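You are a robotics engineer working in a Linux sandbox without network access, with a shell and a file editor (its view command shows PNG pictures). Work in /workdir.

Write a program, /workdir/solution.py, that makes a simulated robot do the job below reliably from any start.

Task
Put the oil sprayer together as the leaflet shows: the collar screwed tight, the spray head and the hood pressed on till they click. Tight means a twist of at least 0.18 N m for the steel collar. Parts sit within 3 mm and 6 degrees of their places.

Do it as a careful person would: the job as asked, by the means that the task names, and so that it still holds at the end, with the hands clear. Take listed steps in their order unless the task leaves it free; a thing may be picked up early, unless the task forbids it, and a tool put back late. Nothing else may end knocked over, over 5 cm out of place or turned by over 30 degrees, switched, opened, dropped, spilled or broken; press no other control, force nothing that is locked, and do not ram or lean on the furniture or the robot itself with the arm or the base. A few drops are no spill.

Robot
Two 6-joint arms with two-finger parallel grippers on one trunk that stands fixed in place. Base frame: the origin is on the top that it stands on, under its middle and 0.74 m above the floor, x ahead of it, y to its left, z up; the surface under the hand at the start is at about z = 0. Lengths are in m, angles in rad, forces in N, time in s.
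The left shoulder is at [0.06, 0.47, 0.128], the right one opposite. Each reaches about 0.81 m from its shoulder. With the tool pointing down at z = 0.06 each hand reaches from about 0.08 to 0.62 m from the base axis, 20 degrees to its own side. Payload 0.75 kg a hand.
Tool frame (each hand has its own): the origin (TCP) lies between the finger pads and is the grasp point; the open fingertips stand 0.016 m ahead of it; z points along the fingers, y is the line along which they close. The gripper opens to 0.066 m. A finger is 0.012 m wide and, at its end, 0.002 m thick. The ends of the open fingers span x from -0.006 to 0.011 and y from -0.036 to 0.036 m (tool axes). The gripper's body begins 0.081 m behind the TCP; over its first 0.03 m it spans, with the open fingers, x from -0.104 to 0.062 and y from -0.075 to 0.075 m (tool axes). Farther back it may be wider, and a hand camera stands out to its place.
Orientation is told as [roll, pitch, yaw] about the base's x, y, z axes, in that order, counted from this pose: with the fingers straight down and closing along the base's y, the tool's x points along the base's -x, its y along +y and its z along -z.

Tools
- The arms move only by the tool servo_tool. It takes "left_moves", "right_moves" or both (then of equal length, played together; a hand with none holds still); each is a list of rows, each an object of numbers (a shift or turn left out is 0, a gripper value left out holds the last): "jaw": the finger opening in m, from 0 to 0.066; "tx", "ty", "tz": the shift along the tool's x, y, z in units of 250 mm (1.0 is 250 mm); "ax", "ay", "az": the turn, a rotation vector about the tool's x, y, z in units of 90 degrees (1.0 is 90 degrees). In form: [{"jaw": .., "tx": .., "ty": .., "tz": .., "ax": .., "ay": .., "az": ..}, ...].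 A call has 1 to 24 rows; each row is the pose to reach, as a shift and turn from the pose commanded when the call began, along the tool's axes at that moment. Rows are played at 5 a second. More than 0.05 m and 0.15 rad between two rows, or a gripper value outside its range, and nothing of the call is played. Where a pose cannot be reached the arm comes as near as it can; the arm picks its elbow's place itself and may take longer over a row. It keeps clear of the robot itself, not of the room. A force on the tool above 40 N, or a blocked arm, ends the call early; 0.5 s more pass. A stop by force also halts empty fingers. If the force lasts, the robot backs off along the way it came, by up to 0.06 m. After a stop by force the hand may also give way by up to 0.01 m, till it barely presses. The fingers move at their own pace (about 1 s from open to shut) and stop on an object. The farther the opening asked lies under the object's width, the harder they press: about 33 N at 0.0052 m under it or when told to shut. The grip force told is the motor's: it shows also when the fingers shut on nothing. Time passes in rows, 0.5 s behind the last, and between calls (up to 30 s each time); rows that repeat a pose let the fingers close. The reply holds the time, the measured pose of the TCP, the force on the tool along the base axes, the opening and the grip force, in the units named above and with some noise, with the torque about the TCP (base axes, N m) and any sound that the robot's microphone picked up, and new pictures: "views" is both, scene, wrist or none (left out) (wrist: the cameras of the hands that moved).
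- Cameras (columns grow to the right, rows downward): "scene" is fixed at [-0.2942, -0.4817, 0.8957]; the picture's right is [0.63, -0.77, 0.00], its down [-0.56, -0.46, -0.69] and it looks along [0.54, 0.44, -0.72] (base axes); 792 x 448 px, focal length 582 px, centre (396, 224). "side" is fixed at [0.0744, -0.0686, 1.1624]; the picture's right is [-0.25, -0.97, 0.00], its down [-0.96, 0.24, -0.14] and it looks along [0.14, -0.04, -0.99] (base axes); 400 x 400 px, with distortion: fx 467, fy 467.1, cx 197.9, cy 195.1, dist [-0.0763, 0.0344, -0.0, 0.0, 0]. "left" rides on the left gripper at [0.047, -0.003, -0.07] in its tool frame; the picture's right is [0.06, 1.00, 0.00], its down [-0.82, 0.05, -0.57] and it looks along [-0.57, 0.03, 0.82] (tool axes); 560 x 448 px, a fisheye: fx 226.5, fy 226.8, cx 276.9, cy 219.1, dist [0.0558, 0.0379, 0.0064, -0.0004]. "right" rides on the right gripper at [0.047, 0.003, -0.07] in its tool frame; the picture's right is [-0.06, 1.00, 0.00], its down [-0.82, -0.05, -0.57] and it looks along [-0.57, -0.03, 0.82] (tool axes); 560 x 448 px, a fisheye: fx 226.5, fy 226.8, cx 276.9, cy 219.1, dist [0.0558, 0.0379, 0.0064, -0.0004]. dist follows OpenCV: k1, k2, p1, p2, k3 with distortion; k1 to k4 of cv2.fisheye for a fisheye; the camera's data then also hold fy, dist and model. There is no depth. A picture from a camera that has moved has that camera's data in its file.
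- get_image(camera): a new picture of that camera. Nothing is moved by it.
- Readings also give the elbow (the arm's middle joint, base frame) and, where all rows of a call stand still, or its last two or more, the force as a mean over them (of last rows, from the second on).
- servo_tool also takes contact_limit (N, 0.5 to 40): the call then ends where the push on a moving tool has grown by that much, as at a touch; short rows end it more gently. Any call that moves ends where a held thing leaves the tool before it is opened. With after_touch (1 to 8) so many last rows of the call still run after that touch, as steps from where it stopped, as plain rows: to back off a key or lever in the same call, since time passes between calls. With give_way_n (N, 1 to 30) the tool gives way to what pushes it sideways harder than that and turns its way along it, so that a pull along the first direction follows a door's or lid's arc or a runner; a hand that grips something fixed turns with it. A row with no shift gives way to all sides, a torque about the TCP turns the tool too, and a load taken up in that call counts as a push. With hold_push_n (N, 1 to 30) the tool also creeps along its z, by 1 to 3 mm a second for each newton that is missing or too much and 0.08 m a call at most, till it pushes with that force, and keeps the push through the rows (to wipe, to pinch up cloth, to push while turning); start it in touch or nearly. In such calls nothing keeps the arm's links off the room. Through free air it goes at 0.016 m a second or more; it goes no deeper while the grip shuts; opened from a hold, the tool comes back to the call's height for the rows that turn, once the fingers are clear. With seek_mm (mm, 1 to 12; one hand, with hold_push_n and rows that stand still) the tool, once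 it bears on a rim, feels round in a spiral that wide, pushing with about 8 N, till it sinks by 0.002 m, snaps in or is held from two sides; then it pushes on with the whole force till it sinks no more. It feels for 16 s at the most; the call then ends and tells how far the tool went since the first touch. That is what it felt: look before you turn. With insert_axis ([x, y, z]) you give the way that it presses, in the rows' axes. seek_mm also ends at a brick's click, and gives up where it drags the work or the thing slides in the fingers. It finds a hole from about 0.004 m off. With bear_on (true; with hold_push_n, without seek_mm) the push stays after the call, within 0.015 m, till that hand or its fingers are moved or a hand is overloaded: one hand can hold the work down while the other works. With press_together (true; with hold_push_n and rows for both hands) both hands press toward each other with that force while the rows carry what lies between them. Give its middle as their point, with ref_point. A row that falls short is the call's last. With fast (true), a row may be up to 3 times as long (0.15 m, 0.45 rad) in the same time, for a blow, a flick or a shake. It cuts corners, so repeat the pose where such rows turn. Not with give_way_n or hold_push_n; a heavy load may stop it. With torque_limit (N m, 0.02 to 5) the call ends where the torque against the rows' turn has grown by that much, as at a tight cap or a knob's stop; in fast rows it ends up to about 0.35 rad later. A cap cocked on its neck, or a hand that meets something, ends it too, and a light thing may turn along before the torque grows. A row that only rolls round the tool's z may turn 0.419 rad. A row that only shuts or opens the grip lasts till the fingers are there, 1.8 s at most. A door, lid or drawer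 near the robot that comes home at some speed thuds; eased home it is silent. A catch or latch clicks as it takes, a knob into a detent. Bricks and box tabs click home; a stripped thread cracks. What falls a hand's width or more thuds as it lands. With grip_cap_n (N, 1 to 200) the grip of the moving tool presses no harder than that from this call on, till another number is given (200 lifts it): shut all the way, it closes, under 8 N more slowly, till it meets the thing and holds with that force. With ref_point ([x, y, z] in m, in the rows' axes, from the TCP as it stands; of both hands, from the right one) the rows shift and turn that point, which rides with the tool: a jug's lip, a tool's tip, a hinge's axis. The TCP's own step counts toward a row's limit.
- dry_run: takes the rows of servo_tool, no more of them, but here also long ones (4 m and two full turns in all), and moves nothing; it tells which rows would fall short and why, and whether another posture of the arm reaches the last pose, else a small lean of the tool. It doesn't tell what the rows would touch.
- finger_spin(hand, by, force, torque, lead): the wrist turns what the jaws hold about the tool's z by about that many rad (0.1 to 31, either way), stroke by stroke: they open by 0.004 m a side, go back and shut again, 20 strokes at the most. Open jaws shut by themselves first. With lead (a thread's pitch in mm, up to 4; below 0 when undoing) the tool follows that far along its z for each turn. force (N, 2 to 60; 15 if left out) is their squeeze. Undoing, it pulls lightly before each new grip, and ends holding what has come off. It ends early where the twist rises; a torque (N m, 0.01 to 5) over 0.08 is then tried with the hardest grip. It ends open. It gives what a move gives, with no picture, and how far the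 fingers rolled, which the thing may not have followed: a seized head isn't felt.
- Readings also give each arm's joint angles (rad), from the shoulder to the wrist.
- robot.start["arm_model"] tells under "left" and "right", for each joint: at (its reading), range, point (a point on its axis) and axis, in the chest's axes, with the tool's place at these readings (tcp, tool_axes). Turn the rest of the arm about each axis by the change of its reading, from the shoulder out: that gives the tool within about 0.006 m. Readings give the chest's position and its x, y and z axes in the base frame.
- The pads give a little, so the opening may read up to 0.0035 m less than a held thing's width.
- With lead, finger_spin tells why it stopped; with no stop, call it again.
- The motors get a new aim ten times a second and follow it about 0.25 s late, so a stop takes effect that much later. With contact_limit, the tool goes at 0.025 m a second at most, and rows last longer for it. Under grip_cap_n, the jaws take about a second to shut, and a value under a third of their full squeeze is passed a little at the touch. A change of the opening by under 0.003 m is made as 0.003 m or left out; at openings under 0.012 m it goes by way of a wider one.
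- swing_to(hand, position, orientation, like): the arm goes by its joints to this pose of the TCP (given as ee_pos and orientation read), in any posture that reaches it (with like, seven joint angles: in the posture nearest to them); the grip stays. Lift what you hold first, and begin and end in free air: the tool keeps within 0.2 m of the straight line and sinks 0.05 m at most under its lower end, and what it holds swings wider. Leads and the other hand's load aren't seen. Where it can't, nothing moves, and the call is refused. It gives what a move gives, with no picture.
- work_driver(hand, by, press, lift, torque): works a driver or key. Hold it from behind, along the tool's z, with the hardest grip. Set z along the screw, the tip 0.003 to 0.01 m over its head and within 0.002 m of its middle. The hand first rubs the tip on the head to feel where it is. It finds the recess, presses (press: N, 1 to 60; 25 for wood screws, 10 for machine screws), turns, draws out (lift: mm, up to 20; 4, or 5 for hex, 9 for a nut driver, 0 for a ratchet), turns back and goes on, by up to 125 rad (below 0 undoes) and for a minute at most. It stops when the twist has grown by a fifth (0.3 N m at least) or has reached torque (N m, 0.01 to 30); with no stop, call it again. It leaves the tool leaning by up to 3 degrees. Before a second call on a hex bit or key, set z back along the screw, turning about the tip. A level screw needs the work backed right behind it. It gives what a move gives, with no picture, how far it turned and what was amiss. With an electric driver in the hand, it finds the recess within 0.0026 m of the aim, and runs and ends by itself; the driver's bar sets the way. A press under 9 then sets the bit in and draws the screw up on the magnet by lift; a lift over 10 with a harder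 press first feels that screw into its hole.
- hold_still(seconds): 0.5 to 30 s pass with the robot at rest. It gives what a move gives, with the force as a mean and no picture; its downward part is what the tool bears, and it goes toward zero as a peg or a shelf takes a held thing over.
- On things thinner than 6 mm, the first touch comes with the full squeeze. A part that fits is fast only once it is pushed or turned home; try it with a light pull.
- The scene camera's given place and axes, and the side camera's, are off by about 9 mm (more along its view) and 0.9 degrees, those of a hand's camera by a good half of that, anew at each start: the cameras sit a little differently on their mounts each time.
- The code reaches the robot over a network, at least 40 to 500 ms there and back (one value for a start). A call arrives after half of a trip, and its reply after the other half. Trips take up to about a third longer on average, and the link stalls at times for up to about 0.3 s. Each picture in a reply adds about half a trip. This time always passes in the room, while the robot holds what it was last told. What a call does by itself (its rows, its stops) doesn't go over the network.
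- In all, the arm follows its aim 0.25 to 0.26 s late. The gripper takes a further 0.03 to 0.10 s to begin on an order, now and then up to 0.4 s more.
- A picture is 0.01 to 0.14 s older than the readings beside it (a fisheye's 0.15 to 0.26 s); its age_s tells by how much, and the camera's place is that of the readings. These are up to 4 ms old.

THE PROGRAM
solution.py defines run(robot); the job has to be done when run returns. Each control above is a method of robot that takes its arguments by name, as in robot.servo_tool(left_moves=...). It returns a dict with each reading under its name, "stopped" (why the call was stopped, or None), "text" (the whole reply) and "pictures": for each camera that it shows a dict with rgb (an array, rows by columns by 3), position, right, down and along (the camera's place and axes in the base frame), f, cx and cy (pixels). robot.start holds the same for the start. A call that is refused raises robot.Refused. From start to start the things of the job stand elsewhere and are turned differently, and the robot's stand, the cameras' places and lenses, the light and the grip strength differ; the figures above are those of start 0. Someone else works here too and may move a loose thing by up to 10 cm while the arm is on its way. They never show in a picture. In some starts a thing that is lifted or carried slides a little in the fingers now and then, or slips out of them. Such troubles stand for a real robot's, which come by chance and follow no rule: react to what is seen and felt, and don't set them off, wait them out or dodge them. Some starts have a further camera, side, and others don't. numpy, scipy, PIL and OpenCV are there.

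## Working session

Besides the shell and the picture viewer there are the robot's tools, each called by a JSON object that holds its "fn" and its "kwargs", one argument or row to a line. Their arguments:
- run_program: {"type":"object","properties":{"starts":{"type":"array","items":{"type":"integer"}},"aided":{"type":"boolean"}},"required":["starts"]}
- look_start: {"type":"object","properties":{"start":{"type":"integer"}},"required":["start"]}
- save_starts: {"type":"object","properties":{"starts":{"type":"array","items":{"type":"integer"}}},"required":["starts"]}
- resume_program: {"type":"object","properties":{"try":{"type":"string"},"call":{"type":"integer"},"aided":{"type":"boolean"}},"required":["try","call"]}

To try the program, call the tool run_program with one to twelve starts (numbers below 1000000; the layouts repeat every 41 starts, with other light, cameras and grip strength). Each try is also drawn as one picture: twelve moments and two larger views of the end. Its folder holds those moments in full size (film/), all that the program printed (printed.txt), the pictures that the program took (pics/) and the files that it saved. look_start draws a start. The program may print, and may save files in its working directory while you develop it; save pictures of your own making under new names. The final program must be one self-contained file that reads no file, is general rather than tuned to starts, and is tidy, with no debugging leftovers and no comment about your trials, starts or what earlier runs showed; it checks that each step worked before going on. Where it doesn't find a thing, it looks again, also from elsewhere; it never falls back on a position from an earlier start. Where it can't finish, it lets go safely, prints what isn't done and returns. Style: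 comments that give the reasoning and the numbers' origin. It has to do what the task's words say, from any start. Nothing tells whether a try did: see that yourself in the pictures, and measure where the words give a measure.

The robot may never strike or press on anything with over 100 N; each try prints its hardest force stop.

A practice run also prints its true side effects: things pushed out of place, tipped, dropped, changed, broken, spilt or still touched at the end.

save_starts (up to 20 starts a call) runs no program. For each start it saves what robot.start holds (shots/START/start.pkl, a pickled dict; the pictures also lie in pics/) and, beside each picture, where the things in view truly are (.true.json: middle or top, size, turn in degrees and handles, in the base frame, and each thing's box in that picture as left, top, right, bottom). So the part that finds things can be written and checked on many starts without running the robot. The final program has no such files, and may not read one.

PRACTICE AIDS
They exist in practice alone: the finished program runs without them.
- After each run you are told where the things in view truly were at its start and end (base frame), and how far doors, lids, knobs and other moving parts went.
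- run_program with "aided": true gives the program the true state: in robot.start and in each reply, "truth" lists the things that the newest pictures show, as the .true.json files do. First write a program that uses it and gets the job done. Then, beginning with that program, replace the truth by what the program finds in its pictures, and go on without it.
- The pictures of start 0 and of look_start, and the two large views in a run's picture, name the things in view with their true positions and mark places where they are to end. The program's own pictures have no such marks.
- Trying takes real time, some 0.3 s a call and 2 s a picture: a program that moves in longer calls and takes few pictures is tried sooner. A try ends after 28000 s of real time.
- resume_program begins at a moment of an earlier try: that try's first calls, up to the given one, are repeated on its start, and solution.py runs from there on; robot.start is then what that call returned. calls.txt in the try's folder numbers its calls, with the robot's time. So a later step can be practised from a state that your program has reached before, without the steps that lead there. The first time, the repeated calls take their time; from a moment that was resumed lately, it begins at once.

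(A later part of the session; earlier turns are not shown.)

```bash
cd /workdir && wc -l src/* && cat src/00_head* src/10_arm* src/20_view*
```

```text
   71 src/00_head.py
  257 src/10_arm.py
  142 src/20_view.py
  224 src/30_shapes.py
   93 src/35_fit.py
   83 src/40_search.py
  134 src/50_bench.py
  288 src/60_plan.py
  264 src/70_hands.py
  252 src/80_job.py
 1808 total
"""Puts the oil sprayer together: filter tube, pump, collar, spray head, hood."""
from collections import namedtuple
from contextlib import suppress
from functools import cache, cached_property
from itertools import product

import cv2
import numpy as np
from scipy.spatial.distance import cdist
from scipy.spatial.transform import Rotation

UP = np.array([0.0, 0.0, 1.0])


class Trouble(Exception):
    """A step did not work out."""


class FellShort(Trouble):
    """An arm could not take a pose from the posture that it was in."""


# ---------------------------------------------------------------- small maths

def unit(v):
    return v / (np.linalg.norm(v, axis=-1, keepdims=True) + 1e-12)


def norm(v):
    return np.linalg.norm(v, axis=-1)


def turn(vector):
    """Rotation matrix of a rotation vector."""
    return cv2.Rodrigues(np.asarray(vector, float))[0]


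def turn_of(matrix):
    return Rotation.from_matrix(matrix).as_rotvec()


def rx(a):
    c, s = np.cos(a), np.sin(a)
    return np.array([[1, 0, 0], [0, c, -s], [0, s, c]])


def ry(a):
    c, s = np.cos(a), np.sin(a)
    return np.array([[c, 0, s], [0, 1, 0], [-s, 0, c]])


def rz(a):
    c, s = np.cos(a), np.sin(a)
    return np.array([[c, -s, 0], [s, c, 0], [0, 0, 1]])


def cross(a, b):
    return np.stack([a[..., 1] * b[..., 2] - a[..., 2] * b[..., 1],
                     a[..., 2] * b[..., 0] - a[..., 0] * b[..., 2],
                     a[..., 0] * b[..., 1] - a[..., 1] * b[..., 0]], -1)


def dot(a, b):
    return (a * b).sum(-1)


def attitude(yaw=0.0, lean=0.0):
    """Tool axes. Without lean the fingers point down, and at yaw 0 the camera looks ahead.
    The lean is about the jaws' line; above 0 it raises the camera's side."""
    return rz(yaw) @ np.diag([-1.0, 1.0, -1.0]) @ ry(lean)


# ---------------------------------------------------------------- the arms

# Link lengths as robot.start["arm_model"] gives them: the elbow's set-off, upper arm,
# forearm, wrist to TCP. The three wrist axes meet in a point.
SET_OFF, UPPER_ARM, FOREARM, HAND = 0.0596, 0.3, 0.3, 0.1995
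REAL_JOINTS = [0, 1, 3, 4, 5, 6]      # the readings' third joint is a dummy
OPEN = 0.066
# How far each joint yields to a torque (rad per N m). Shoulder and elbow are measured, by
# pushing down with 22 N; the wrist's motors are half as strong.
YIELD = np.array([0.003, 0.003, 0.003, 0.006, 0.006, 0.006])


def row(shift=(0, 0, 0), swing=(0, 0, 0), jaw=None):
    """A servo_tool row from a shift (m) and a turn (rad) in the tool's axes."""
    numbers = dict(zip(("tx", "ty", "tz", "ax", "ay", "az"), np.r_[np.divide(shift, 0.25), np.divide(swing, np.pi / 2)].tolist()))
    return numbers if jaw is None else dict(numbers, jaw=float(jaw))


class Arm:
    """One arm: what its motors read, where it truly is, and how to get it somewhere."""

    def __init__(self, rig, name):
        self.rig, self.name = rig, name
        self.side = 1 if name == "left" else -1
        model = rig.reply["arm_model"][name]
        self.shoulder = np.add(model["point"][1], rig.reply["chest position"]).round(3)
        # The left arm's roll joints count the other way round.
        self.sign = np.array([-1, 1, 1, -1, 1, -1]) if name == "left" else np.ones(6)
        self.limit = np.abs(np.array(model["range"])[REAL_JOINTS]) * [-1, 1]
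        self.limit[2, 0] *= -1
        # Found by calibrate(): six joint offsets, the camera's shift and turn on its
        # mount, and the give of shoulder, elbow and wrist per N m.
        self.errors = np.zeros(15)
        self.mount = None
        self.q = np.array(rig.reply[name + "_joint angles"])[REAL_JOINTS] * self.sign
        self.read()
        self.way = np.zeros(6)        # which way each joint last turned
        self.opening = OPEN
        self.load = None              # the part in the fingers, in the tool's frame
        self.way_out = None           # while it is down among things: the pose it came from

    # -- kinematics

    def chain(self, q):
        """Shoulder, elbow and wrist, the joint axes, and the TCP's place and axes."""
        r0 = rz(q[0])
        r1 = r0 @ ry(q[1])
        r2 = r1 @ ry(q[2] - np.pi / 2)
        r3 = r2 @ rx(q[3])
        r4 = r3 @ ry(q[4])
        elbow = self.shoulder + r1 @ [SET_OFF, 0, UPPER_ARM]
        wrist = elbow + FOREARM * r2[:, 0]
        axes = np.array([UP, r0[:, 1], r0[:, 1], r2[:, 0], r3[:, 1], r4[:, 0]])
        return elbow, wrist, axes, wrist + HAND * r4[:, 0], r4 @ rx(q[5]) @ ry(np.pi / 2)

    def inverse(self, place, axes):
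        """Joint angles of a pose, with the wrist bent either way; none beyond reach."""
        w = place - HAND * axes[:, 2] - self.shoulder
        out, far, bone = np.hypot(w[0], w[1]), norm(w), np.hypot(SET_OFF, UPPER_ARM)
        cosine = (far ** 2 + bone ** 2 - FOREARM ** 2) / (2 * far * bone)
        if cosine > 1:
            return []
        rise = np.arctan2(w[2], out) + np.arccos(cosine)
        q0, q1 = np.arctan2(w[1], w[0]), np.arctan2(UPPER_ARM, SET_OFF) - rise
        dip = -np.arctan2(w[2] - bone * np.sin(rise), out - bone * np.cos(rise))
        m = (rz(q0) @ ry(dip)).T @ axes @ ry(-np.pi / 2)
        return [np.array([q0, q1, dip - q1 + np.pi / 2, np.arctan2(s * m[1, 0], -s * m[2, 0]),
                          s * np.arccos(np.clip(m[0, 0], -1, 1)), np.arctan2(s * m[0, 1], s * m[0, 2])])
                for s in (1, -1)]

    def weight_torque(self, q):
        """The arm's weight on its joints (N m), from rough link masses."""
        elbow, wrist, axes, place, _ = self.chain(q)
        origins = np.array([self.shoulder, self.shoulder, elbow, wrist, wrist, wrist])
        torque = np.zeros(6)
        for n, mass, centre in ((2, 0.8, (self.shoulder + elbow) / 2), (3, 0.75, (elbow + wrist) / 2),
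                                (6, 0.9, 0.58 * wrist + 0.42 * place)):
            torque[:n] += dot(cross(centre - origins[:n], -9.81 * mass * UP), axes[:n])
        return torque

    def slip(self, torque, errors=None):
        """True joint angles less the read ones."""
        e = self.errors if errors is None else errors
        return e[:6] + np.array([0, e[12], e[13], 0, e[14], 0]) * torque

    def pose(self, q=None, slip=None):
        """The TCP's true place and axes at these readings."""
        q = self.q if q is None else q
        place, axes = self.chain(q + (self.slip(self.weight_torque(q)) if slip is None else slip))[3:]
        return self.rig.level @ place + self.rig.lift, self.rig.level @ axes

    def solve(self, place, axes, like, margin=0.04):
        """The readings at which the TCP truly has this pose, with the wrist nearest to
        `like`; None if there are none."""
        back = self.rig.level.T
        both = self.inverse(back @ (place - self.rig.lift), back @ axes)
        if not both:
            return None
        q = min(both, key=lambda q: np.abs(q - like)[3:5].sum())
        q = q - self.slip(self.weight_torque(q))
        inside = (q > self.limit[:, 0] + margin) & (q < self.limit[:, 1] - margin)
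        return q if inside.all() else None

    # -- readings

    def read(self):
        reply, name = self.rig.reply, self.name
        axes = Rotation.from_euler("xyz", reply[name + "_orientation"]).as_matrix() @ attitude()
        self.as_read = np.array(reply[name + "_ee_pos"]), axes
        self.q = self.exact(*self.as_read, np.array(reply[name + "_joint angles"])[REAL_JOINTS] * self.sign)
        self.gap = reply[name + "_finger_gap"]
        self.force = np.array(reply[name + "_force"]) #dev
        self.twist = reply[name + "_wrist_torque"][2]

    def jacobian(self, q, point=np.zeros(3)):
        """How each joint shifts a point that rides with the tool, and turns the tool."""
        elbow, wrist, joint_axes, place, axes = self.chain(q)
        origins = np.array([self.shoulder, self.shoulder, elbow, wrist, wrist, wrist])
        return np.vstack([cross(joint_axes, place + axes @ point - origins).T, joint_axes.T])

    def exact(self, place, axes, q):
        """Sharpens joint readings (2 mrad steps) by the TCP's pose (0.1 mm steps)."""
        now, now_axes = self.chain(q)[3:]
        rows = np.vstack([self.jacobian(q) * np.repeat([1, 0.2], 3)[:, None], 0.05 * np.eye(6)])
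        miss = np.r_[place - now, 0.2 * turn_of(axes @ now_axes.T), np.zeros(6)]
        return q + np.linalg.lstsq(rows, miss, rcond=None)[0]

    # -- moving

    def play(self, q):
        """How far each joint rests behind its command, from friction (rad). Measured by
        turning the joints to and fro; the shoulder's grows with its load."""
        return np.array([0.0015, 0.007 + 0.0017 * self.weight_torque(q)[1], 0.0065, 0.0012, 0.0028, 0.001])

    def follow(self, path):
        """Takes the joints through the readings in `path`. Each command leads its joint by
        the joint's play, so that a joint that turns round does not stand idle. At the end
        the lead is taken back, or the arm would creep on by 0.3 mm a second."""
        for first in range(0, len(path), 22):
            at, way, aims = self.q, np.zeros(6), []
            for q in path[first:first + 22]:
                moves = np.abs(q - at) > 0.0008
                way, at = np.where(moves, np.sign(q - at), way), np.where(moves, q, at)
                aims.append(at + way * self.play(at))
            self.way = np.where(way != 0, way, self.way)
            start, start_axes = self.chain(self.q)[3:]
            poses = [self.chain(aim)[3:] for aim in aims + [aims[-1], at]]
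            self.servo([row(start_axes.T @ (place - start), turn_of(start_axes.T @ axes)) for place, axes in poses])

    def servo(self, rows, **options):
        """Plays rows. Any stop is trouble, but for one on a torque limit that was asked for."""
        reply = self.rig.call("servo_tool", **{self.name + "_moves": rows}, **options)
        stop = reply["stopped"] or ""
        if "left the tool" in stop:
            self.load = None
        if stop and not ("torque_limit" in options and "torque" in stop):
            raise Trouble(f"the {self.name} arm was {stop.split(';')[0]}")
        if "out of reach" in reply["text"]:
            raise FellShort(f"the {self.name} arm fell short")
        return reply

    def line_path(self, place, axes, step=0.025):
        """Readings along a straight line to a true pose."""
        here, here_axes = self.pose()
        swing = turn_of(axes @ here_axes.T)
        count = int(max(norm(place - here) / step, norm(swing) / 0.1)) + 1
        path = [self.q]
        for share in np.arange(1, count + 1) / count:
            q = self.solve(here + share * (place - here), turn(share * swing) @ here_axes, path[-1])
            if q is None or np.abs(q - path[-1]).max() > 0.35:
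                raise Trouble(f"the {self.name} arm cannot follow the line")
            path.append(q)
        return path[1:]

    def joint_path(self, goal, start=None):
        """Readings along a straight line in joint angles, within a row's limits."""
        start = self.q if start is None else start
        poses = [self.chain(start + share * (goal - start))[3:] for share in np.linspace(0, 1, 9)]
        pace = max(max(norm(b[0] - a[0]) / 0.025, norm(turn_of(a[1].T @ b[1])) / 0.11)
                   for a, b in zip(poses, poses[1:]))
        count = int(8 * pace) + 1
        return [start + (goal - start) * k / count for k in range(1, count + 1)]

    def line(self, place, axes, step):
        """Goes straight to a true pose, by `step` a row."""
        self.follow(self.line_path(place, axes, step))

    def settle(self, place, axes, point=np.zeros(3), across=0.0009, height=0.0015):
        """Corrects until a point that rides with the tool is where this pose puts it, to
        within `across` and `height`, and the tool's axes are right to a degree. A joint that
        turns round lands off by up to a third of its play, so each correction uses the set
        of joints that promises the least error."""
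        weights = 1 / np.array([across, across, height, 0.02, 0.02, 0.02])
        for _ in range(5):
            now, now_axes = self.pose()
            miss = weights * np.r_[place + axes @ point - now - now_axes @ point, turn_of(axes @ now_axes.T)]
            if norm(miss) < 1:
                return
            rows, options = weights[:, None] * self.jacobian(self.q, point), []
            for used in product((0, 1), repeat=6):
                step = np.linalg.lstsq(np.vstack([rows * used, 10 * np.eye(6)]), np.r_[miss, np.zeros(6)], rcond=None)[0]
                scatter = norm(rows.T) * used * (0.0005 + 0.2 * self.play(self.q) * (step * self.way < 0))
                options.append((np.hypot(norm(rows @ step - miss), norm(scatter)), step))
            self.follow(self.joint_path(self.q + min(options[1:], key=lambda option: option[0])[1]))
        say('settle failed',miss/weights*1000) #dev

    def press(self, place, axes, force):
        """Goes to a pose and bears down there. The arm yields a mm per newton,
        so each joint is led by what it will yield; that keeps the tool from tilting. The
        push is taken back in the same call."""
        goal = self.line_path(place, axes)[-1]
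        lead = YIELD * (self.jacobian(self.q)[:3].T @ (-force * UP))
        path = [self.q + share * (goal + lead - self.q) for share in np.linspace(0.1, 1, 10)]
        self.follow(path + [goal + share * lead for share in (1, 1, 1, 1, 1, 0.75, 0.5, 0.25, 0)])

    def open(self, gap=None):
        """Opens the jaws; as far as the last time, if no gap is given."""
        self.opening = gap or self.opening
        self.servo([row(jaw=self.opening)] * 4, grip_cap_n=200)

    def shut(self, force=200):
        self.servo([row(jaw=0.0)] * 4, grip_cap_n=force)

    def holds(self, width):
        """The pads give, so the opening reads up to 3.5 mm less than the width held."""
        return -0.005 < self.gap - width < 0.002

    def look(self):
        """A picture from this hand, with the readings of that moment."""
        return View(self, self.servo([row()], views="wrist")["pictures"][self.name])


class Rig:
    """The robot, with its last reply."""

    def __init__(self, robot):
        self.robot, self.reply = robot, robot.start
        self.clicked = False      # whether a click was heard since this was last cleared
        # The calibrated arms agree with each other, but the table may lie a few mm and
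        # mrad off in their frame. This turn and shift put it at z = 0.
        self.level, self.lift = np.eye(3), np.zeros(3)
        self.arms = [Arm(self, "left"), Arm(self, "right")]

    def call(self, tool, **arguments):
        try:
            self.reply = getattr(self.robot, tool)(**arguments)
        except self.robot.Refused as refusal:
            raise Trouble(f"a call was refused: {refusal}") from None
        self.clicked |= any(sound in (self.reply.get("heard") or "") for sound in ("snap", "click"))
        for arm in self.arms:
            arm.read()
        return self.reply

    def other(self, arm):
        return self.arms[arm is self.arms[0]]


# ---------------------------------------------------------------- the hand cameras

# A finger's cross sections, measured with the other hand's camera: z, from x, to x, and
# from and to y outward of the pad (tool axes, m).
FINGER = [(0.016, -0.001, 0.0086, (0.0, 0.0012)), (0.0, -0.007, 0.0117, (0.0015, 0.0083)),
          (-0.035, -0.0202, 0.0185, (0.0049, 0.0239)), (-0.042, -0.023, 0.028, (0.005, 0.026)),
          (-0.056, -0.022, 0.025, (0.005, 0.027)), (-0.075, -0.02, 0.02, (0.004, 0.027))]
FINGER_CORNERS = np.array([[(x, y, z) for x in xs for y in ys] for z, *xs, ys in FINGER])
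LENS_CIRCLE = 265      # pixels; the picture is black from 282 on


class View:
    """A hand camera's picture, with the arm's readings at that moment."""

    def __init__(self, arm, picture):
        self.arm, self.rgb, self.gap, self.q = arm, picture["rgb"], arm.gap, arm.q
        self.focal = np.array([picture["f"], picture.get("fy", picture["f"])])
        self.middle = np.array([picture["cx"], picture["cy"]])
        self.dist = picture["dist"]
        self.torque = arm.weight_torque(self.q)
        place, axes = arm.as_read
        given = np.array([picture["right"], picture["down"], picture["along"]]).T
        self.given_mount = axes.T @ (picture["position"] - place), axes.T @ given
        if arm.mount is not None:
            self.locate()

    def locate(self, errors=None):
        """Sets the true pose of tool and camera from the arm's calibration."""
        arm = self.arm
        e = arm.errors if errors is None else errors
        self.tcp, self.tool = arm.pose(self.q, arm.slip(self.torque, e))
        self.centre = self.tcp + self.tool @ (arm.mount[0] + e[6:9])
        self.axes = self.tool @ turn(e[9:12]) @ arm.mount[1]

    def bend(self, angle):
        """The fisheye's radius in focal lengths for a ray this far off its axis."""
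        k, a2 = self.dist, angle * angle
        return angle * (1 + a2 * (k[0] + a2 * (k[1] + a2 * (k[2] + a2 * k[3]))))

    def project(self, points):
        local = (points - self.centre) @ self.axes
        out = np.hypot(local[..., 0], local[..., 1]) + 1e-12
        scale = self.bend(np.minimum(np.arctan2(out, local[..., 2]), 1.6)) / out
        return self.middle + self.focal * local[..., :2] * scale[..., None]

    @cached_property
    def slopes(self):
        """The slopes of the colours' logarithms, per pixel along rows and columns."""
        image = np.log(cv2.GaussianBlur(self.rgb.astype(np.float32), (0, 0), 0.6) + 30)
        return cv2.Scharr(image, -1, 1, 0) / 32, cv2.Scharr(image, -1, 0, 1) / 32

    @cached_property
    def free(self):
        """Mask of the pixels that are inside the lens's circle and not hidden by a finger."""
        rows, columns = np.indices(self.rgb.shape[:2])
        mask = (np.hypot(columns - self.middle[0], rows - self.middle[1]) < LENS_CIRCLE).astype(np.uint8)
        for side in (1, -1):
            corners = (FINGER_CORNERS + [0, self.gap / 2, 0]) * [1, side, 1]
            for near, far in zip(corners, corners[1:]):
                pixels = self.project(self.tcp + np.linspace(near, far, 4).reshape(-1, 3) @ self.tool.T)
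                cv2.fillConvexPoly(mask, cv2.convexHull(np.int32(pixels)), 0)
        return cv2.erode(mask, np.ones((7, 7), np.uint8), borderValue=0).astype(np.float32)

    def rays(self, pixels):
        """Unit rays in the camera's own axes."""
        flat = (pixels - self.middle) / self.focal
        angles = np.linspace(0, 1.6, 400)
        angle = np.interp(norm(flat), self.bend(angles), angles)[..., None]
        return np.concatenate([unit(flat) * np.sin(angle), np.cos(angle)], -1)


# The spread to expect of Arm.errors: joints 2 to 3 degrees, the camera's mount 4 mm and
# half a degree (the maker's figures), and a give of a few mrad per N m.
ERROR_SPREAD = np.array([0.04] * 6 + [0.004] * 3 + [0.007] * 3 + [0.001, 0.002, 0.004])


def matches(views):
    """SIFT matches between all pairs of views: view numbers, rays and a weight."""
    sift = cv2.SIFT_create(1500, contrastThreshold=0.01, enable_precise_upscale=True)
    found = []
    for view in views:
        grey = cv2.cvtColor(view.rgb, cv2.COLOR_RGB2GRAY)
        points, codes = sift.detectAndCompute(grey, (cv2.blur(grey, (9, 9)) > 60).astype(np.uint8))
        pixels = np.array([p.pt for p in points])
        found.append((pixels, view.rays(pixels), np.sqrt(codes / codes.sum(1, keepdims=True)),
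                      np.array([p.size for p in points])))
    pairs = []
    for i, (pixels, rays, codes, sizes) in enumerate(found):
        for j, (pixels_j, rays_j, codes_j, sizes_j) in enumerate(found[:i]):
            if norm(views[i].tcp - views[j].tcp) + norm(views[i].centre - views[j].centre) < 0.04:
                continue
            alike = codes @ codes_j.T
            each, best = np.arange(len(codes)), alike.argmax(1)
            top, mutual = alike[each, best], alike.argmax(0)[best] == each
            alike[each, best] = 0
            # Lowe's ratio test; what stays put in the picture is a finger.
            good = mutual & (1 - top < 0.5 * (1 - alike.max(1))) & (norm(pixels - pixels_j[best]) > 12)
            weight = 1 / np.sqrt(1 + (sizes ** 2 + sizes_j[best] ** 2) / 64)
            pairs.append((np.full(good.sum(), i), np.full(good.sum(), j), rays[good], rays_j[best[good]], weight[good]))
    return [np.concatenate(column) for column in zip(*pairs)]


def calibrate(arms, views):
    """Finds both arms' errors: those with which matched rays meet. Returns the matched points."""
    for arm in arms:
        shifts, turns = zip(*[view.given_mount for view in views if view.arm is arm])
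        arm.mount = np.mean(shifts, 0), Rotation.from_matrix(turns).mean().as_matrix()
    for view in views:
        view.locate()
    first, second, rays_1, rays_2, weight = matches(views)

    def lines(x):
        for view in views:
            view.locate(x.reshape(2, -1)[arms.index(view.arm)] * ERROR_SPREAD)
        centres, axes = np.array([v.centre for v in views]), np.array([v.axes for v in views])
        return (centres[first], np.einsum("nij,nj->ni", axes[first], rays_1),
                centres[second], np.einsum("nij,nj->ni", axes[second], rays_2))

    def misses(x):
        """By how many pixels each pair of rays fails to meet."""
        c1, r1, c2, r2 = lines(x)
        n1, n2 = cross(c1 - c2, r1), cross(c1 - c2, r2)
        return views[0].focal[0] * weight * dot(n1, r2) / np.sqrt(dot(n1, n1) + dot(n2, n2) + 1e-6)

    x = np.zeros(2 * len(ERROR_SPREAD))
    for scale in (24, 16, 8, 4, 2, 1, 1):      # pixels: 6 degrees are 24
        miss = misses(x)
        slope = np.array([(misses(x + 1e-3 * e) - miss) / 1e-3 for e in np.eye(len(x))])
        step = np.zeros(len(x))
        for _ in range(8):
            trust = 1 / (1 + ((miss + step @ slope) / scale) ** 2) ** 2 / scale ** 2
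            step = -np.linalg.solve((slope * trust) @ slope.T + np.eye(len(x)), (slope * trust) @ miss + x)
        x = x + step
    for arm, errors in zip(arms, x.reshape(2, -1)):
        arm.errors = errors * ERROR_SPREAD
    good = np.abs(misses(x)) < 1.5
    c1, r1, c2, r2 = (part[good] for part in lines(x))
    across = cross(r1, r2)
    depth = dot(cross(c2 - c1, r2), across) / dot(across, across)
    return (c1 + depth[:, None] * r1)[(depth > 0.05) & (norm(across) > 0.15)]
```

```bash
cd /workdir && cat src/30_shapes* src/35_fit* src/40_search*
```

```text
# ---------------------------------------------------------------- the things' shapes

BOARD_TOP = 0.012


class Lathe:
    """A turned part. Its own z runs up its axis from the middle of its foot."""

    def __init__(self, name, profile, rings=(), slope=0.0, glass=False):
        """profile: its outside as (height, radius) in mm, from the foot up; rings: further
        circles that show, such as a bore's rim; slope: of its axis when it lies (rad)."""
        self.part, self.name, self.slope, self.glass = self, name, slope, glass
        self.profile = np.array(profile) / 1000
        self.rings = np.array(list(rings) if glass else list(profile) + list(rings)) / 1000
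        self.walls = np.array([np.r_[a, b] for a, b in zip(self.profile, self.profile[1:]) if b[0] > a[0]])
        self.length, self.radius = self.profile.max(0)

    def distance(self, points):
        """From points to the part's outside; below 0 within it."""
        low, r_low, high, r_high = self.walls.T[:, :, None]
        height = np.clip(points[:, 2], low, high)
        out = norm(points[:, :2]) - r_low - (r_high - r_low) * (height - low) / (high - low)
        return np.where(height == points[:, 2], out, np.hypot(np.maximum(out, 0), points[:, 2] - height)).min(0)

    def meets(self, eye, points, reach=1.0):
        """Which rays from the eye through the points enter the part, within `reach` of their length."""
        low, r_low, high, r_high = self.walls.T[:, :, None]
        way = points - eye
        ends = (np.array([low + 0.0002, high - 0.0002]) - eye[2]) / (way[:, 2] + 1e-9)
        first, last = np.maximum(ends.min(0), 0), np.minimum(ends.max(0), reach)
        nearest = np.clip(-(way[:, :2] @ eye[:2]) / (dot(way[:, :2], way[:, :2]) + 1e-12), first, last)
        at = eye + nearest[..., None] * way
        radius = r_low + (r_high - r_low) * (at[..., 2] - low) / (high - low)
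        return ((first < last) & (norm(at[..., :2]) < radius - 0.0003)).any(0)

    def outline(self, eye, step):
        """The edges seen from the eye: points, the edges' directions, and on which side of
        each the part lies (1 or -1; 0 for an edge within the silhouette)."""
        points, along = [], []
        bearing = np.arctan2(eye[1], eye[0])
        for height, radius in self.rings:
            angle = bearing + np.linspace(0, 2 * np.pi, 2 * int(np.pi * radius / step) + 4, endpoint=False)
            points.append(np.c_[radius * np.cos(angle), radius * np.sin(angle), np.full(len(angle), height)])
            along.append(np.c_[-np.sin(angle), np.cos(angle), 0 * angle])
        for low, r_low, high, r_high in self.walls:
            cosine = (r_low + (eye[2] - low) * (r_high - r_low) / (high - low)) / (norm(eye[:2]) + 1e-9)
            for angle in bearing + np.arccos(cosine) * np.array([1, -1]) if abs(cosine) < 1 else ():
                a, b = (np.array([r * np.cos(angle), r * np.sin(angle), h]) for h, r in ((low, r_low), (high, r_high)))
                count = int(norm(cross(b - a, unit(a - eye))) / step)
                points.append(a + (np.arange(count)[:, None] + 0.5) / max(count, 1) * (b - a))
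                along.append(np.tile(unit(b - a), (count, 1)))
        points, along = np.concatenate(points), np.concatenate(along)
        if not self.glass:
            seen = ~self.meets(eye, points)
            points, along = points[seen], along[seen]
        aside = 0.001 * unit(cross(along, points - eye))
        return points, along, 1.0 * self.meets(eye, points + aside, 9) - self.meets(eye, points - aside, 9)


class Stack:
    """The bottle with the parts that are on it, each with the height of its foot."""

    def __init__(self, seats):
        self.part, self.name, self.seats = BOTTLE, BOTTLE.name, {BOTTLE: 0.0, **seats}
        self.length = max(seat + part.length for part, seat in self.seats.items())

    def distance(self, points):
        return np.min([part.distance(points - seat * UP) for part, seat in self.seats.items()], 0)

    def meets(self, eye, points, reach=1.0, but=None):
        return np.any([part.meets(eye - seat * UP, points - seat * UP, reach) & (part is not but) & (not part.glass)
                       for part, seat in self.seats.items()], 0)

    def outline(self, eye, step):
        edges = []
        for part, seat in self.seats.items():
            points, along, inside = part.outline(eye - seat * UP, step)
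            seen = ~self.meets(eye, points + seat * UP, but=part)
            edges.append((points[seen] + seat * UP, along[seen], inside[seen]))
        return [np.concatenate(column) for column in zip(*edges)]


class Fingers:
    """A hand's two fingers, in its tool frame, as the other hand's camera sees them."""

    length = 0.0

    def __init__(self, gap):
        self.gap = gap

    def meets(self, eye, points, margin=0.0008):
        at = points + np.arange(0, 0.09, 0.0007)[:, None, None] * unit(eye - points)
        z, x0, x1, y0, y1 = np.array([(z, x0, x1, *ys) for z, x0, x1, ys in FINGER[::-1]]).T
        x0, x1, y0, y1 = (np.interp(at[..., 2], z, edge) for edge in (x0, x1, y0, y1))
        out = np.abs(at[..., 1]) - self.gap / 2
        return (np.min([z[-1] - at[..., 2], at[..., 0] - x0, x1 - at[..., 0], out - y0, y1 - out], 0) > -margin).any(0)

    def outline(self, eye, step):
        """The tips, and the four edges that run straight from each for 51 mm."""
        points, along = [], []
        for side in (1, -1):
            tip, _, root = (FINGER_CORNERS[:3] + [0, self.gap / 2, 0]) * [1, side, 1]
            for a, b in (*zip(tip, root), tip[[1, 3]]):
                points.append(np.linspace(a, b, int(norm(b - a) / step) + 2)[1:-1])
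                along.append(np.tile(unit(b - a), (len(points[-1]), 1)))
        points, along = np.concatenate(points), np.concatenate(along)
        seen = ~self.meets(eye, points, -0.0004)
        return points[seen], along[seen], np.zeros(seen.sum())


class Slab:
    """The flat top of the board or the block, with its holes. Its own y is its long way."""

    def __init__(self, name, width, depth, height, corner=0.0, holes=(), pale=0):
        """corner: radius of its corners; pale: 1 if it is paler than what lies round it."""
        self.name, self.half, self.length = name, np.array([width, depth]) / 2, height
        self.corner, self.holes, self.pale = corner, holes, pale

    def distance(self, points):
        out = np.c_[np.abs(points[:, :2]) - self.half, points[:, 2] - self.length]
        return norm(np.maximum(out, 0)) + np.minimum(out.max(1), 0)

    def meets(self, eye, points):
        corner = np.r_[self.half, self.length]
        ends = (np.array([-corner, corner])[:, None] - eye) / (points - eye + 1e-9)
        return np.maximum(ends.min(0).max(1), 0) < np.minimum(ends.max(0).min(1), 1)

    def outline(self, eye, step):
        points, along = [], []
        for k in range(4):
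            out, long = self.half[::(-1) ** k]
            run = np.linspace(-1, 1, int(long / step)) * (long - self.corner)
            points.append(np.c_[0 * run + out, run, 0 * run + self.length] @ rz(k * np.pi / 2).T)
            along.append(np.tile(rz(k * np.pi / 2)[:, 1], (len(run), 1)))
        for y, radius in self.holes:
            angle = np.linspace(0, 2 * np.pi, int(6 * radius / step) + 4, endpoint=False)
            points.append(np.c_[radius * np.cos(angle), y + radius * np.sin(angle), 0 * angle + self.length])
            along.append(np.c_[-np.sin(angle), np.cos(angle), 0 * angle])
        points = np.concatenate(points)
        return points, np.concatenate(along), np.full(len(points), self.pale)


# Measured in side views of each part held before a hand camera.
BOTTLE = Lathe("bottle", [(0, 26), (83, 26), (96, 17), (112, 17)],
               [(112, 16.5), (112, 14), (101, 17.5), (3, 23.3)], glass=True)
NECK = Lathe("bottle's top", [(60, 26), (83, 26), (96, 17), (112, 17)], [(112, 16.5), (112, 14), (101, 17.5)], glass=True)
FILTER = Lathe("filter tube", [(0, 12.8), (92, 12.8), (92, 16.5), (94, 16.5)], [(93.5, 9.6)], slope=0.042)
PUMP = Lathe("pump", [(0, 2.8), (50, 2.8), (50, 3.5), (56, 8.4), (87, 8.4), (87, 16.3), (89.5, 16.3), (89.5, 8),
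                      (105, 8), (105, 3.7), (117, 3.7)], slope=0.157)
COLLAR = Lathe("collar", [(0, 22), (20.5, 21.5), (20.5, 14.5), (29, 14.2)], [(29, 10.2), (0, 18.5)])
HEAD = Lathe("spray head", [(0, 10), (19, 9.8)], [(0, 4)])
HOOD = Lathe("hood", [(0, 19), (38.5, 19), (40.5, 17.5)], [(0, 15.2)])
PARTS = [BOTTLE, FILTER, PUMP, COLLAR, HEAD, HOOD]
INNER, CAPS = (FILTER, PUMP), (HEAD, HOOD)
# Heights of a part's foot over the bottle's foot, from side views: where it meets an edge
# that it has to pass, where it comes to rest by its weight, and where it is home.
EDGES = {FILTER: [0.112], PUMP: [0.114, 0.064], COLLAR: [0.144, 0.1165], HEAD: [0.144], HOOD: [0.155, 0.1275]}
ENTRY = {part: edges[0] for part, edges in EDGES.items()}
REST = {FILTER: 0.02, PUMP: 0.027, COLLAR: 0.1045, HEAD: 0.143, HOOD: 0.124}
HOME = {FILTER: 0.02, PUMP: 0.027, COLLAR: 0.0985, HEAD: 0.1355, HOOD: 0.1195}
BOARD = Slab("board", 0.28, 0.56, BOARD_TOP, corner=0.02, pale=1)
BLOCK = Slab("drying block", 0.06, 0.15, 0.04, holes=[(-0.04, 0.013), (0.04, 0.0035)])


class Placed:
    """A shape somewhere: its origin and its axes, in the base frame or in a tool's."""

    def __init__(self, shape, origin, axes, quality=0.0):
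        self.shape, self.origin, self.axes, self.quality = shape, np.array(origin, float), axes, quality
        self.axis = axes[:, 2]

    def at(self, height):
        return self.origin + height * self.axis

    @property
    def middle(self):
        return self.at(self.shape.length / 2)

    def moved(self, shift):
        return Placed(self.shape, self.origin + shift, self.axes, self.quality)

    def swung(self, swing, pivot):
        return Placed(self.shape, pivot + turn(swing) @ (self.origin - pivot), turn(swing) @ self.axes, self.quality)

    def flipped(self):
        return Placed(self.shape, self.at(self.shape.length), self.axes @ ry(np.pi), self.quality)

    def distance(self, points):
        return self.shape.distance(self.local(points))

    def local(self, points):
        return (points - self.origin) @ self.axes

    def carried(self, place, axes):
        """From a tool's frame to the base frame, the tool being at this pose."""
        return Placed(self.shape, place + axes @ self.origin, axes @ self.axes, self.quality)

    def gripped(self, place, axes):
        """From the base frame to that of a tool at this pose."""
        return self.carried(-axes.T @ place, axes.T)


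STANDING, LYING, INVERTED = "standing", "lying", "upside down"


def way_of(thing):
    return LYING if abs(thing.axis[2]) < 0.5 else STANDING if thing.axis[2] > 0 else INVERTED


def yaw_of(thing):
    return np.arctan2(thing.axis[1], thing.axis[0]) if way_of(thing) == LYING else 0.0


def resting(shape, way, spot, yaw=0.0):
    """A shape at rest with its middle over a spot (x, y, height of what it rests on)."""
    tilt, lift = 0.0 if way == STANDING else np.pi, shape.length / 2
    if way == LYING:
        tilt = np.pi / 2 - shape.part.slope
        height, radius = shape.part.profile.T
        lift = (radius * np.sin(tilt) + (shape.length / 2 - height) * np.cos(tilt)).max()
    axes = rz(yaw) @ ry(tilt)
    return Placed(shape, spot + lift * UP - shape.length / 2 * axes[:, 2], axes)


# ---------------------------------------------------------------- fitting shapes to pictures

def sample(image, pixels):
    pixels = pixels.astype(np.float32)
    return cv2.remap(image, pixels[..., 0], pixels[..., 1], cv2.INTER_LINEAR)


def evidence(thing, view, reach, others=()):
    """Looks across each edge of a thing, `reach` pixels to either side, in half pixels.
    Returns the edges' points, how a shift of each moves it across in the picture (pixels
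    per m), and the evidence for an edge at each offset: about 1 at a clear one, 0 on average."""
    eye = thing.local(view.centre)
    distance = norm(view.centre - thing.middle)
    points, along, inside = thing.shape.outline(eye, max(3 * distance / view.focal[0], 0.001))
    points, along = thing.origin + points @ thing.axes.T, along @ thing.axes.T
    pixels = view.project(points)
    seen = sample(view.free, pixels[None])[0] > 0.99
    for other in others:
        seen &= ~other.shape.meets(other.local(view.centre), other.local(points))
    if seen.sum() < 4:
        return None
    points, along, inside, pixels = points[seen], along[seen], inside[seen], pixels[seen]
    jacobian = (view.project(points[:, None] + 1e-5 * np.eye(3)) - pixels[:, None]) / 1e-5
    tangent = unit(np.einsum("ni,nij->nj", along, jacobian))
    normal = tangent[:, ::-1] * [1, -1]
    across = np.einsum("nij,nj->ni", jacobian, normal)
    inside = inside * np.sign(dot(across, cross(along, points - view.centre)))
    line = pixels[:, None] + np.arange(-2 * reach, 2 * reach + 1)[:, None] / 2 * normal[:, None]
    du, dv = sample(view.slopes[0], line), sample(view.slopes[1], line)
    step = du * normal[:, None, :1] + dv * normal[:, None, 1:]
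    slant = du * tangent[:, None, :1] + dv * tangent[:, None, 1:]

    def peaks(value, rest):
        """Scaled by the greatest within 2 pixels, so that faint edges count like strong ones."""
        return value / (cv2.dilate(np.abs(value), np.ones((1, 9), np.uint8)) + rest)

    # The floors are the slopes that grain of wood and of the picture reach.
    found = peaks(dot(step, step), 4 * dot(slant, slant) + 0.02 ** 2)
    # All parts are bluer than wood, which tells their silhouettes from their shadows' edges.
    before_wood = unit(points - view.centre)[:, 2] < -0.4
    found += 0.5 * (inside * before_wood)[:, None] * peaks(step[..., 2] - step[..., 0], 0.015)
    free = sample(view.free, line)
    found = free * (found - (found * free).sum(1, keepdims=True) / free.sum(1, keepdims=True))
    return points, across, found


def fit(thing, views, spread, pivot, others=(), blur=0.5, rounds=2):
    """Moves a thing so that its edges meet those in the views. Each row of `spread` is a
    way in which it may be off, at one standard deviation: a shift, then a turn about the
    pivot. The result's quality is the mean evidence along its edges."""
    random = np.random.default_rng(0)
    start, x, width = thing, np.zeros(len(spread)), 1.5
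    for _ in range(rounds):
        slopes, tables = [], []
        scale = max(view.focal[0] / norm(view.centre - pivot) for view in views)
        size = norm(spread[:, :3]) + norm(spread[:, 3:]) * norm(thing.origin - pivot)
        reach = int(np.clip(2 * width * scale * size.max(), 7, 40))
        for view in views:
            seen = evidence(thing, view, reach, others)
            if seen:
                points, across, found = seen
                slopes.append(np.c_[across, cross(points - pivot, across)] @ spread.T)
                tables.append(found)
        if not tables:
            return Placed(thing.shape, thing.origin, thing.axes, 0.0)
        slopes, table = 2 * np.concatenate(slopes), np.concatenate(tables).astype(np.float32)
        rows = np.arange(len(table), dtype=np.float32)[:, None]

        def gain(tries, table):
            columns = (slopes @ (tries - x).T + 2 * reach).astype(np.float32)
            return cv2.remap(table, columns, rows + 0 * columns, cv2.INTER_LINEAR).mean(0)

        # The cross-entropy method: the best tries of each batch shape the next one, and
        # the evidence is blurred as much as the tries lie apart.
        best, root = x, width * np.eye(len(x))
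        for count in (600, 300, 150, 100, 100, 100):
            tries = best + np.r_[np.zeros((1, len(x))), random.normal(size=(count, len(x)))] @ root.T
            apart = np.sqrt(((slopes @ root) ** 2).sum(1).mean()) * count ** (-1 / len(x))
            gains = gain(tries, cv2.GaussianBlur(table, (0, 1), np.hypot(2 * blur, apart)))
            order = np.argsort(0.004 * dot(tries, tries) - gains)
            best, elite = tries[order[:3]].mean(0), tries[order[:12]] - tries[order[0]]
            root = np.linalg.cholesky(0.8 * elite.T @ elite / 12 + 0.05 * root @ root.T)
        quality = gain(best[None], cv2.GaussianBlur(table, (0, 1), 2 * blur))[0] * len(table) / (len(table) + 15)
        x, width = best, 0.3 * width
        thing = start.swung(x @ spread[:, 3:], pivot).moved(x @ spread[:, :3])
    return Placed(thing.shape, thing.origin, thing.axes, quality)


def freedom(shifts=(), turns=()):
    """A spread for fit() from shifts and turns, each a vector as long as its deviation."""
    return np.array([np.r_[s, 0, 0, 0] for s in shifts] + [np.r_[0, 0, 0, t] for t in turns])


# ---------------------------------------------------------------- searching the table

CELL = 0.003
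GRID = np.stack(np.meshgrid(np.arange(-0.06, 0.6, CELL), np.arange(-0.48, 0.48, CELL), indexing="ij"), -1)


def on_grid(height):
    return np.c_[GRID.reshape(-1, 2), np.full(GRID.size // 2, height)]


class Chart:
    """The edges in several views, laid over each other on level planes. Only what truly
    lies at a plane's height falls on the same cells in all of them."""

    PIXELS, SPAN = 480, 3.0       # each view is redrawn as if looking straight down, 56 degrees to a side

    def __init__(self, views, earlier=None):
        """The edges that an earlier chart has in its `bare` cells are left out: those of
        board, leaflet and grain can pass for a lying part."""
        self.views, self.earlier, self.planes, self.bare = views, earlier, {}, 0
        self.fields = [self.field(view) for view in views]

    def field(self, view):
        """Per pixel: the edge's direction as a doubled angle, the way to the bluer side, and a weight."""
        ticks = ((np.arange(self.PIXELS // 4) + 0.5) * 4 / self.PIXELS - 0.5) * self.SPAN
        rays = np.stack(np.broadcast_arrays(ticks[:, None], ticks[None], -1.0), -1)
        pixels = cv2.resize(view.project(view.centre + rays), (self.PIXELS, self.PIXELS))
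        image = np.log(cv2.GaussianBlur(sample(view.rgb, pixels).astype(np.float32), (0, 0), 0.7) + 30)
        dx, dy = cv2.Scharr(image, -1, 0, 1) / 32, cv2.Scharr(image, -1, 1, 0) / 32
        xx, yy, xy = dot(dx, dx), dot(dy, dy), dot(dx, dy)
        blue = np.dstack([dx[..., 2] - dx[..., 0], dy[..., 2] - dy[..., 0]])
        weight = cv2.erode(sample(view.free, pixels), np.ones((3, 3))) * cv2.resize(norm(rays) ** -3, pixels.shape[:2])
        return np.float32(np.dstack([np.dstack([xx - yy, 2 * xy]) / (xx + yy + 0.03 ** 2)[..., None],
                                     blue / (norm(blue) + 0.02)[..., None]]) * weight[..., None]), np.float32(weight)

    def plane(self, height):
        level = round(height / 0.004)
        if level not in self.planes:
            total, weights = 0, 0.3
            for view, (field, weight) in zip(self.views, self.fields):
                scale = self.PIXELS / self.SPAN / max(view.centre[2] - level * 0.004, 0.03)
                row, column = (GRID[0, 0] - view.centre[:2]) * scale + self.PIXELS / 2 - 0.5
                warp = np.array([[CELL * scale, 0, column], [0, CELL * scale, row]])
                how = dict(dsize=GRID.shape[1::-1], flags=cv2.INTER_LINEAR | cv2.WARP_INVERSE_MAP)
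                total = total + cv2.warpAffine(cv2.blur(field, (3, 3)), warp, **how)
                weights = weights + cv2.warpAffine(weight, warp, **how)
            self.planes[level] = np.ascontiguousarray((total / weights[..., None]).transpose(2, 0, 1))
            if self.earlier:
                self.planes[level] -= self.earlier.bare * self.earlier.plane(height)
        return self.planes[level]

    def match(self, thing):
        """How well the outline of a thing at x = y = 0, seen from above, suits each cell."""
        eye = np.array([0.0, 0.001, 0.3])
        size = max(getattr(thing.shape, "half", [0.0]))
        points, along, inside = thing.shape.outline(thing.local(eye), 0.005 + size / 15)
        points, along = thing.origin + points @ thing.axes.T, along @ thing.axes.T
        level = np.abs(along[:, 2]) < 0.6
        score = np.zeros(GRID.shape[:2], np.float32)
        for point, (x, y), side in zip(points[level], unit(along[level, :2]), inside[level]):
            kernel = np.float32([y * y - x * x, -2 * x * y, -side * y, side * x])
            i, j = np.round(point[:2] / CELL).astype(int)
            score += np.roll(np.tensordot(kernel, self.plane(point[2]), 1), (-i, -j), (0, 1))
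        return score / level.sum()

    def peaks(self, things, allowed=True, count=1):
        """The best places for any of these things, each a centimetre clear of the better ones."""
        scores = np.array([self.match(thing) for thing in things])
        best, found = np.where(allowed, scores.max(0), -1), []
        for _ in range(count):
            cell = np.unravel_index(best.argmax(), best.shape)
            if best[cell] > 0:
                thing = things[scores[:, cell[0], cell[1]].argmax()]
                found.append(Placed(thing.shape, thing.origin + np.r_[GRID[cell], 0], thing.axes, best[cell]))
                best[found[-1].distance(on_grid(thing.middle[2])).reshape(best.shape) < 0.01] = -1
        return found


def nearest_views(views, point, count=8):
    merit = [sample(view.free, view.project(point)[None, None])[0, 0] / norm(view.centre - point) for view in views]
    return [views[k] for k in np.argsort(merit)[::-1][:count] if merit[k] > 0]
```

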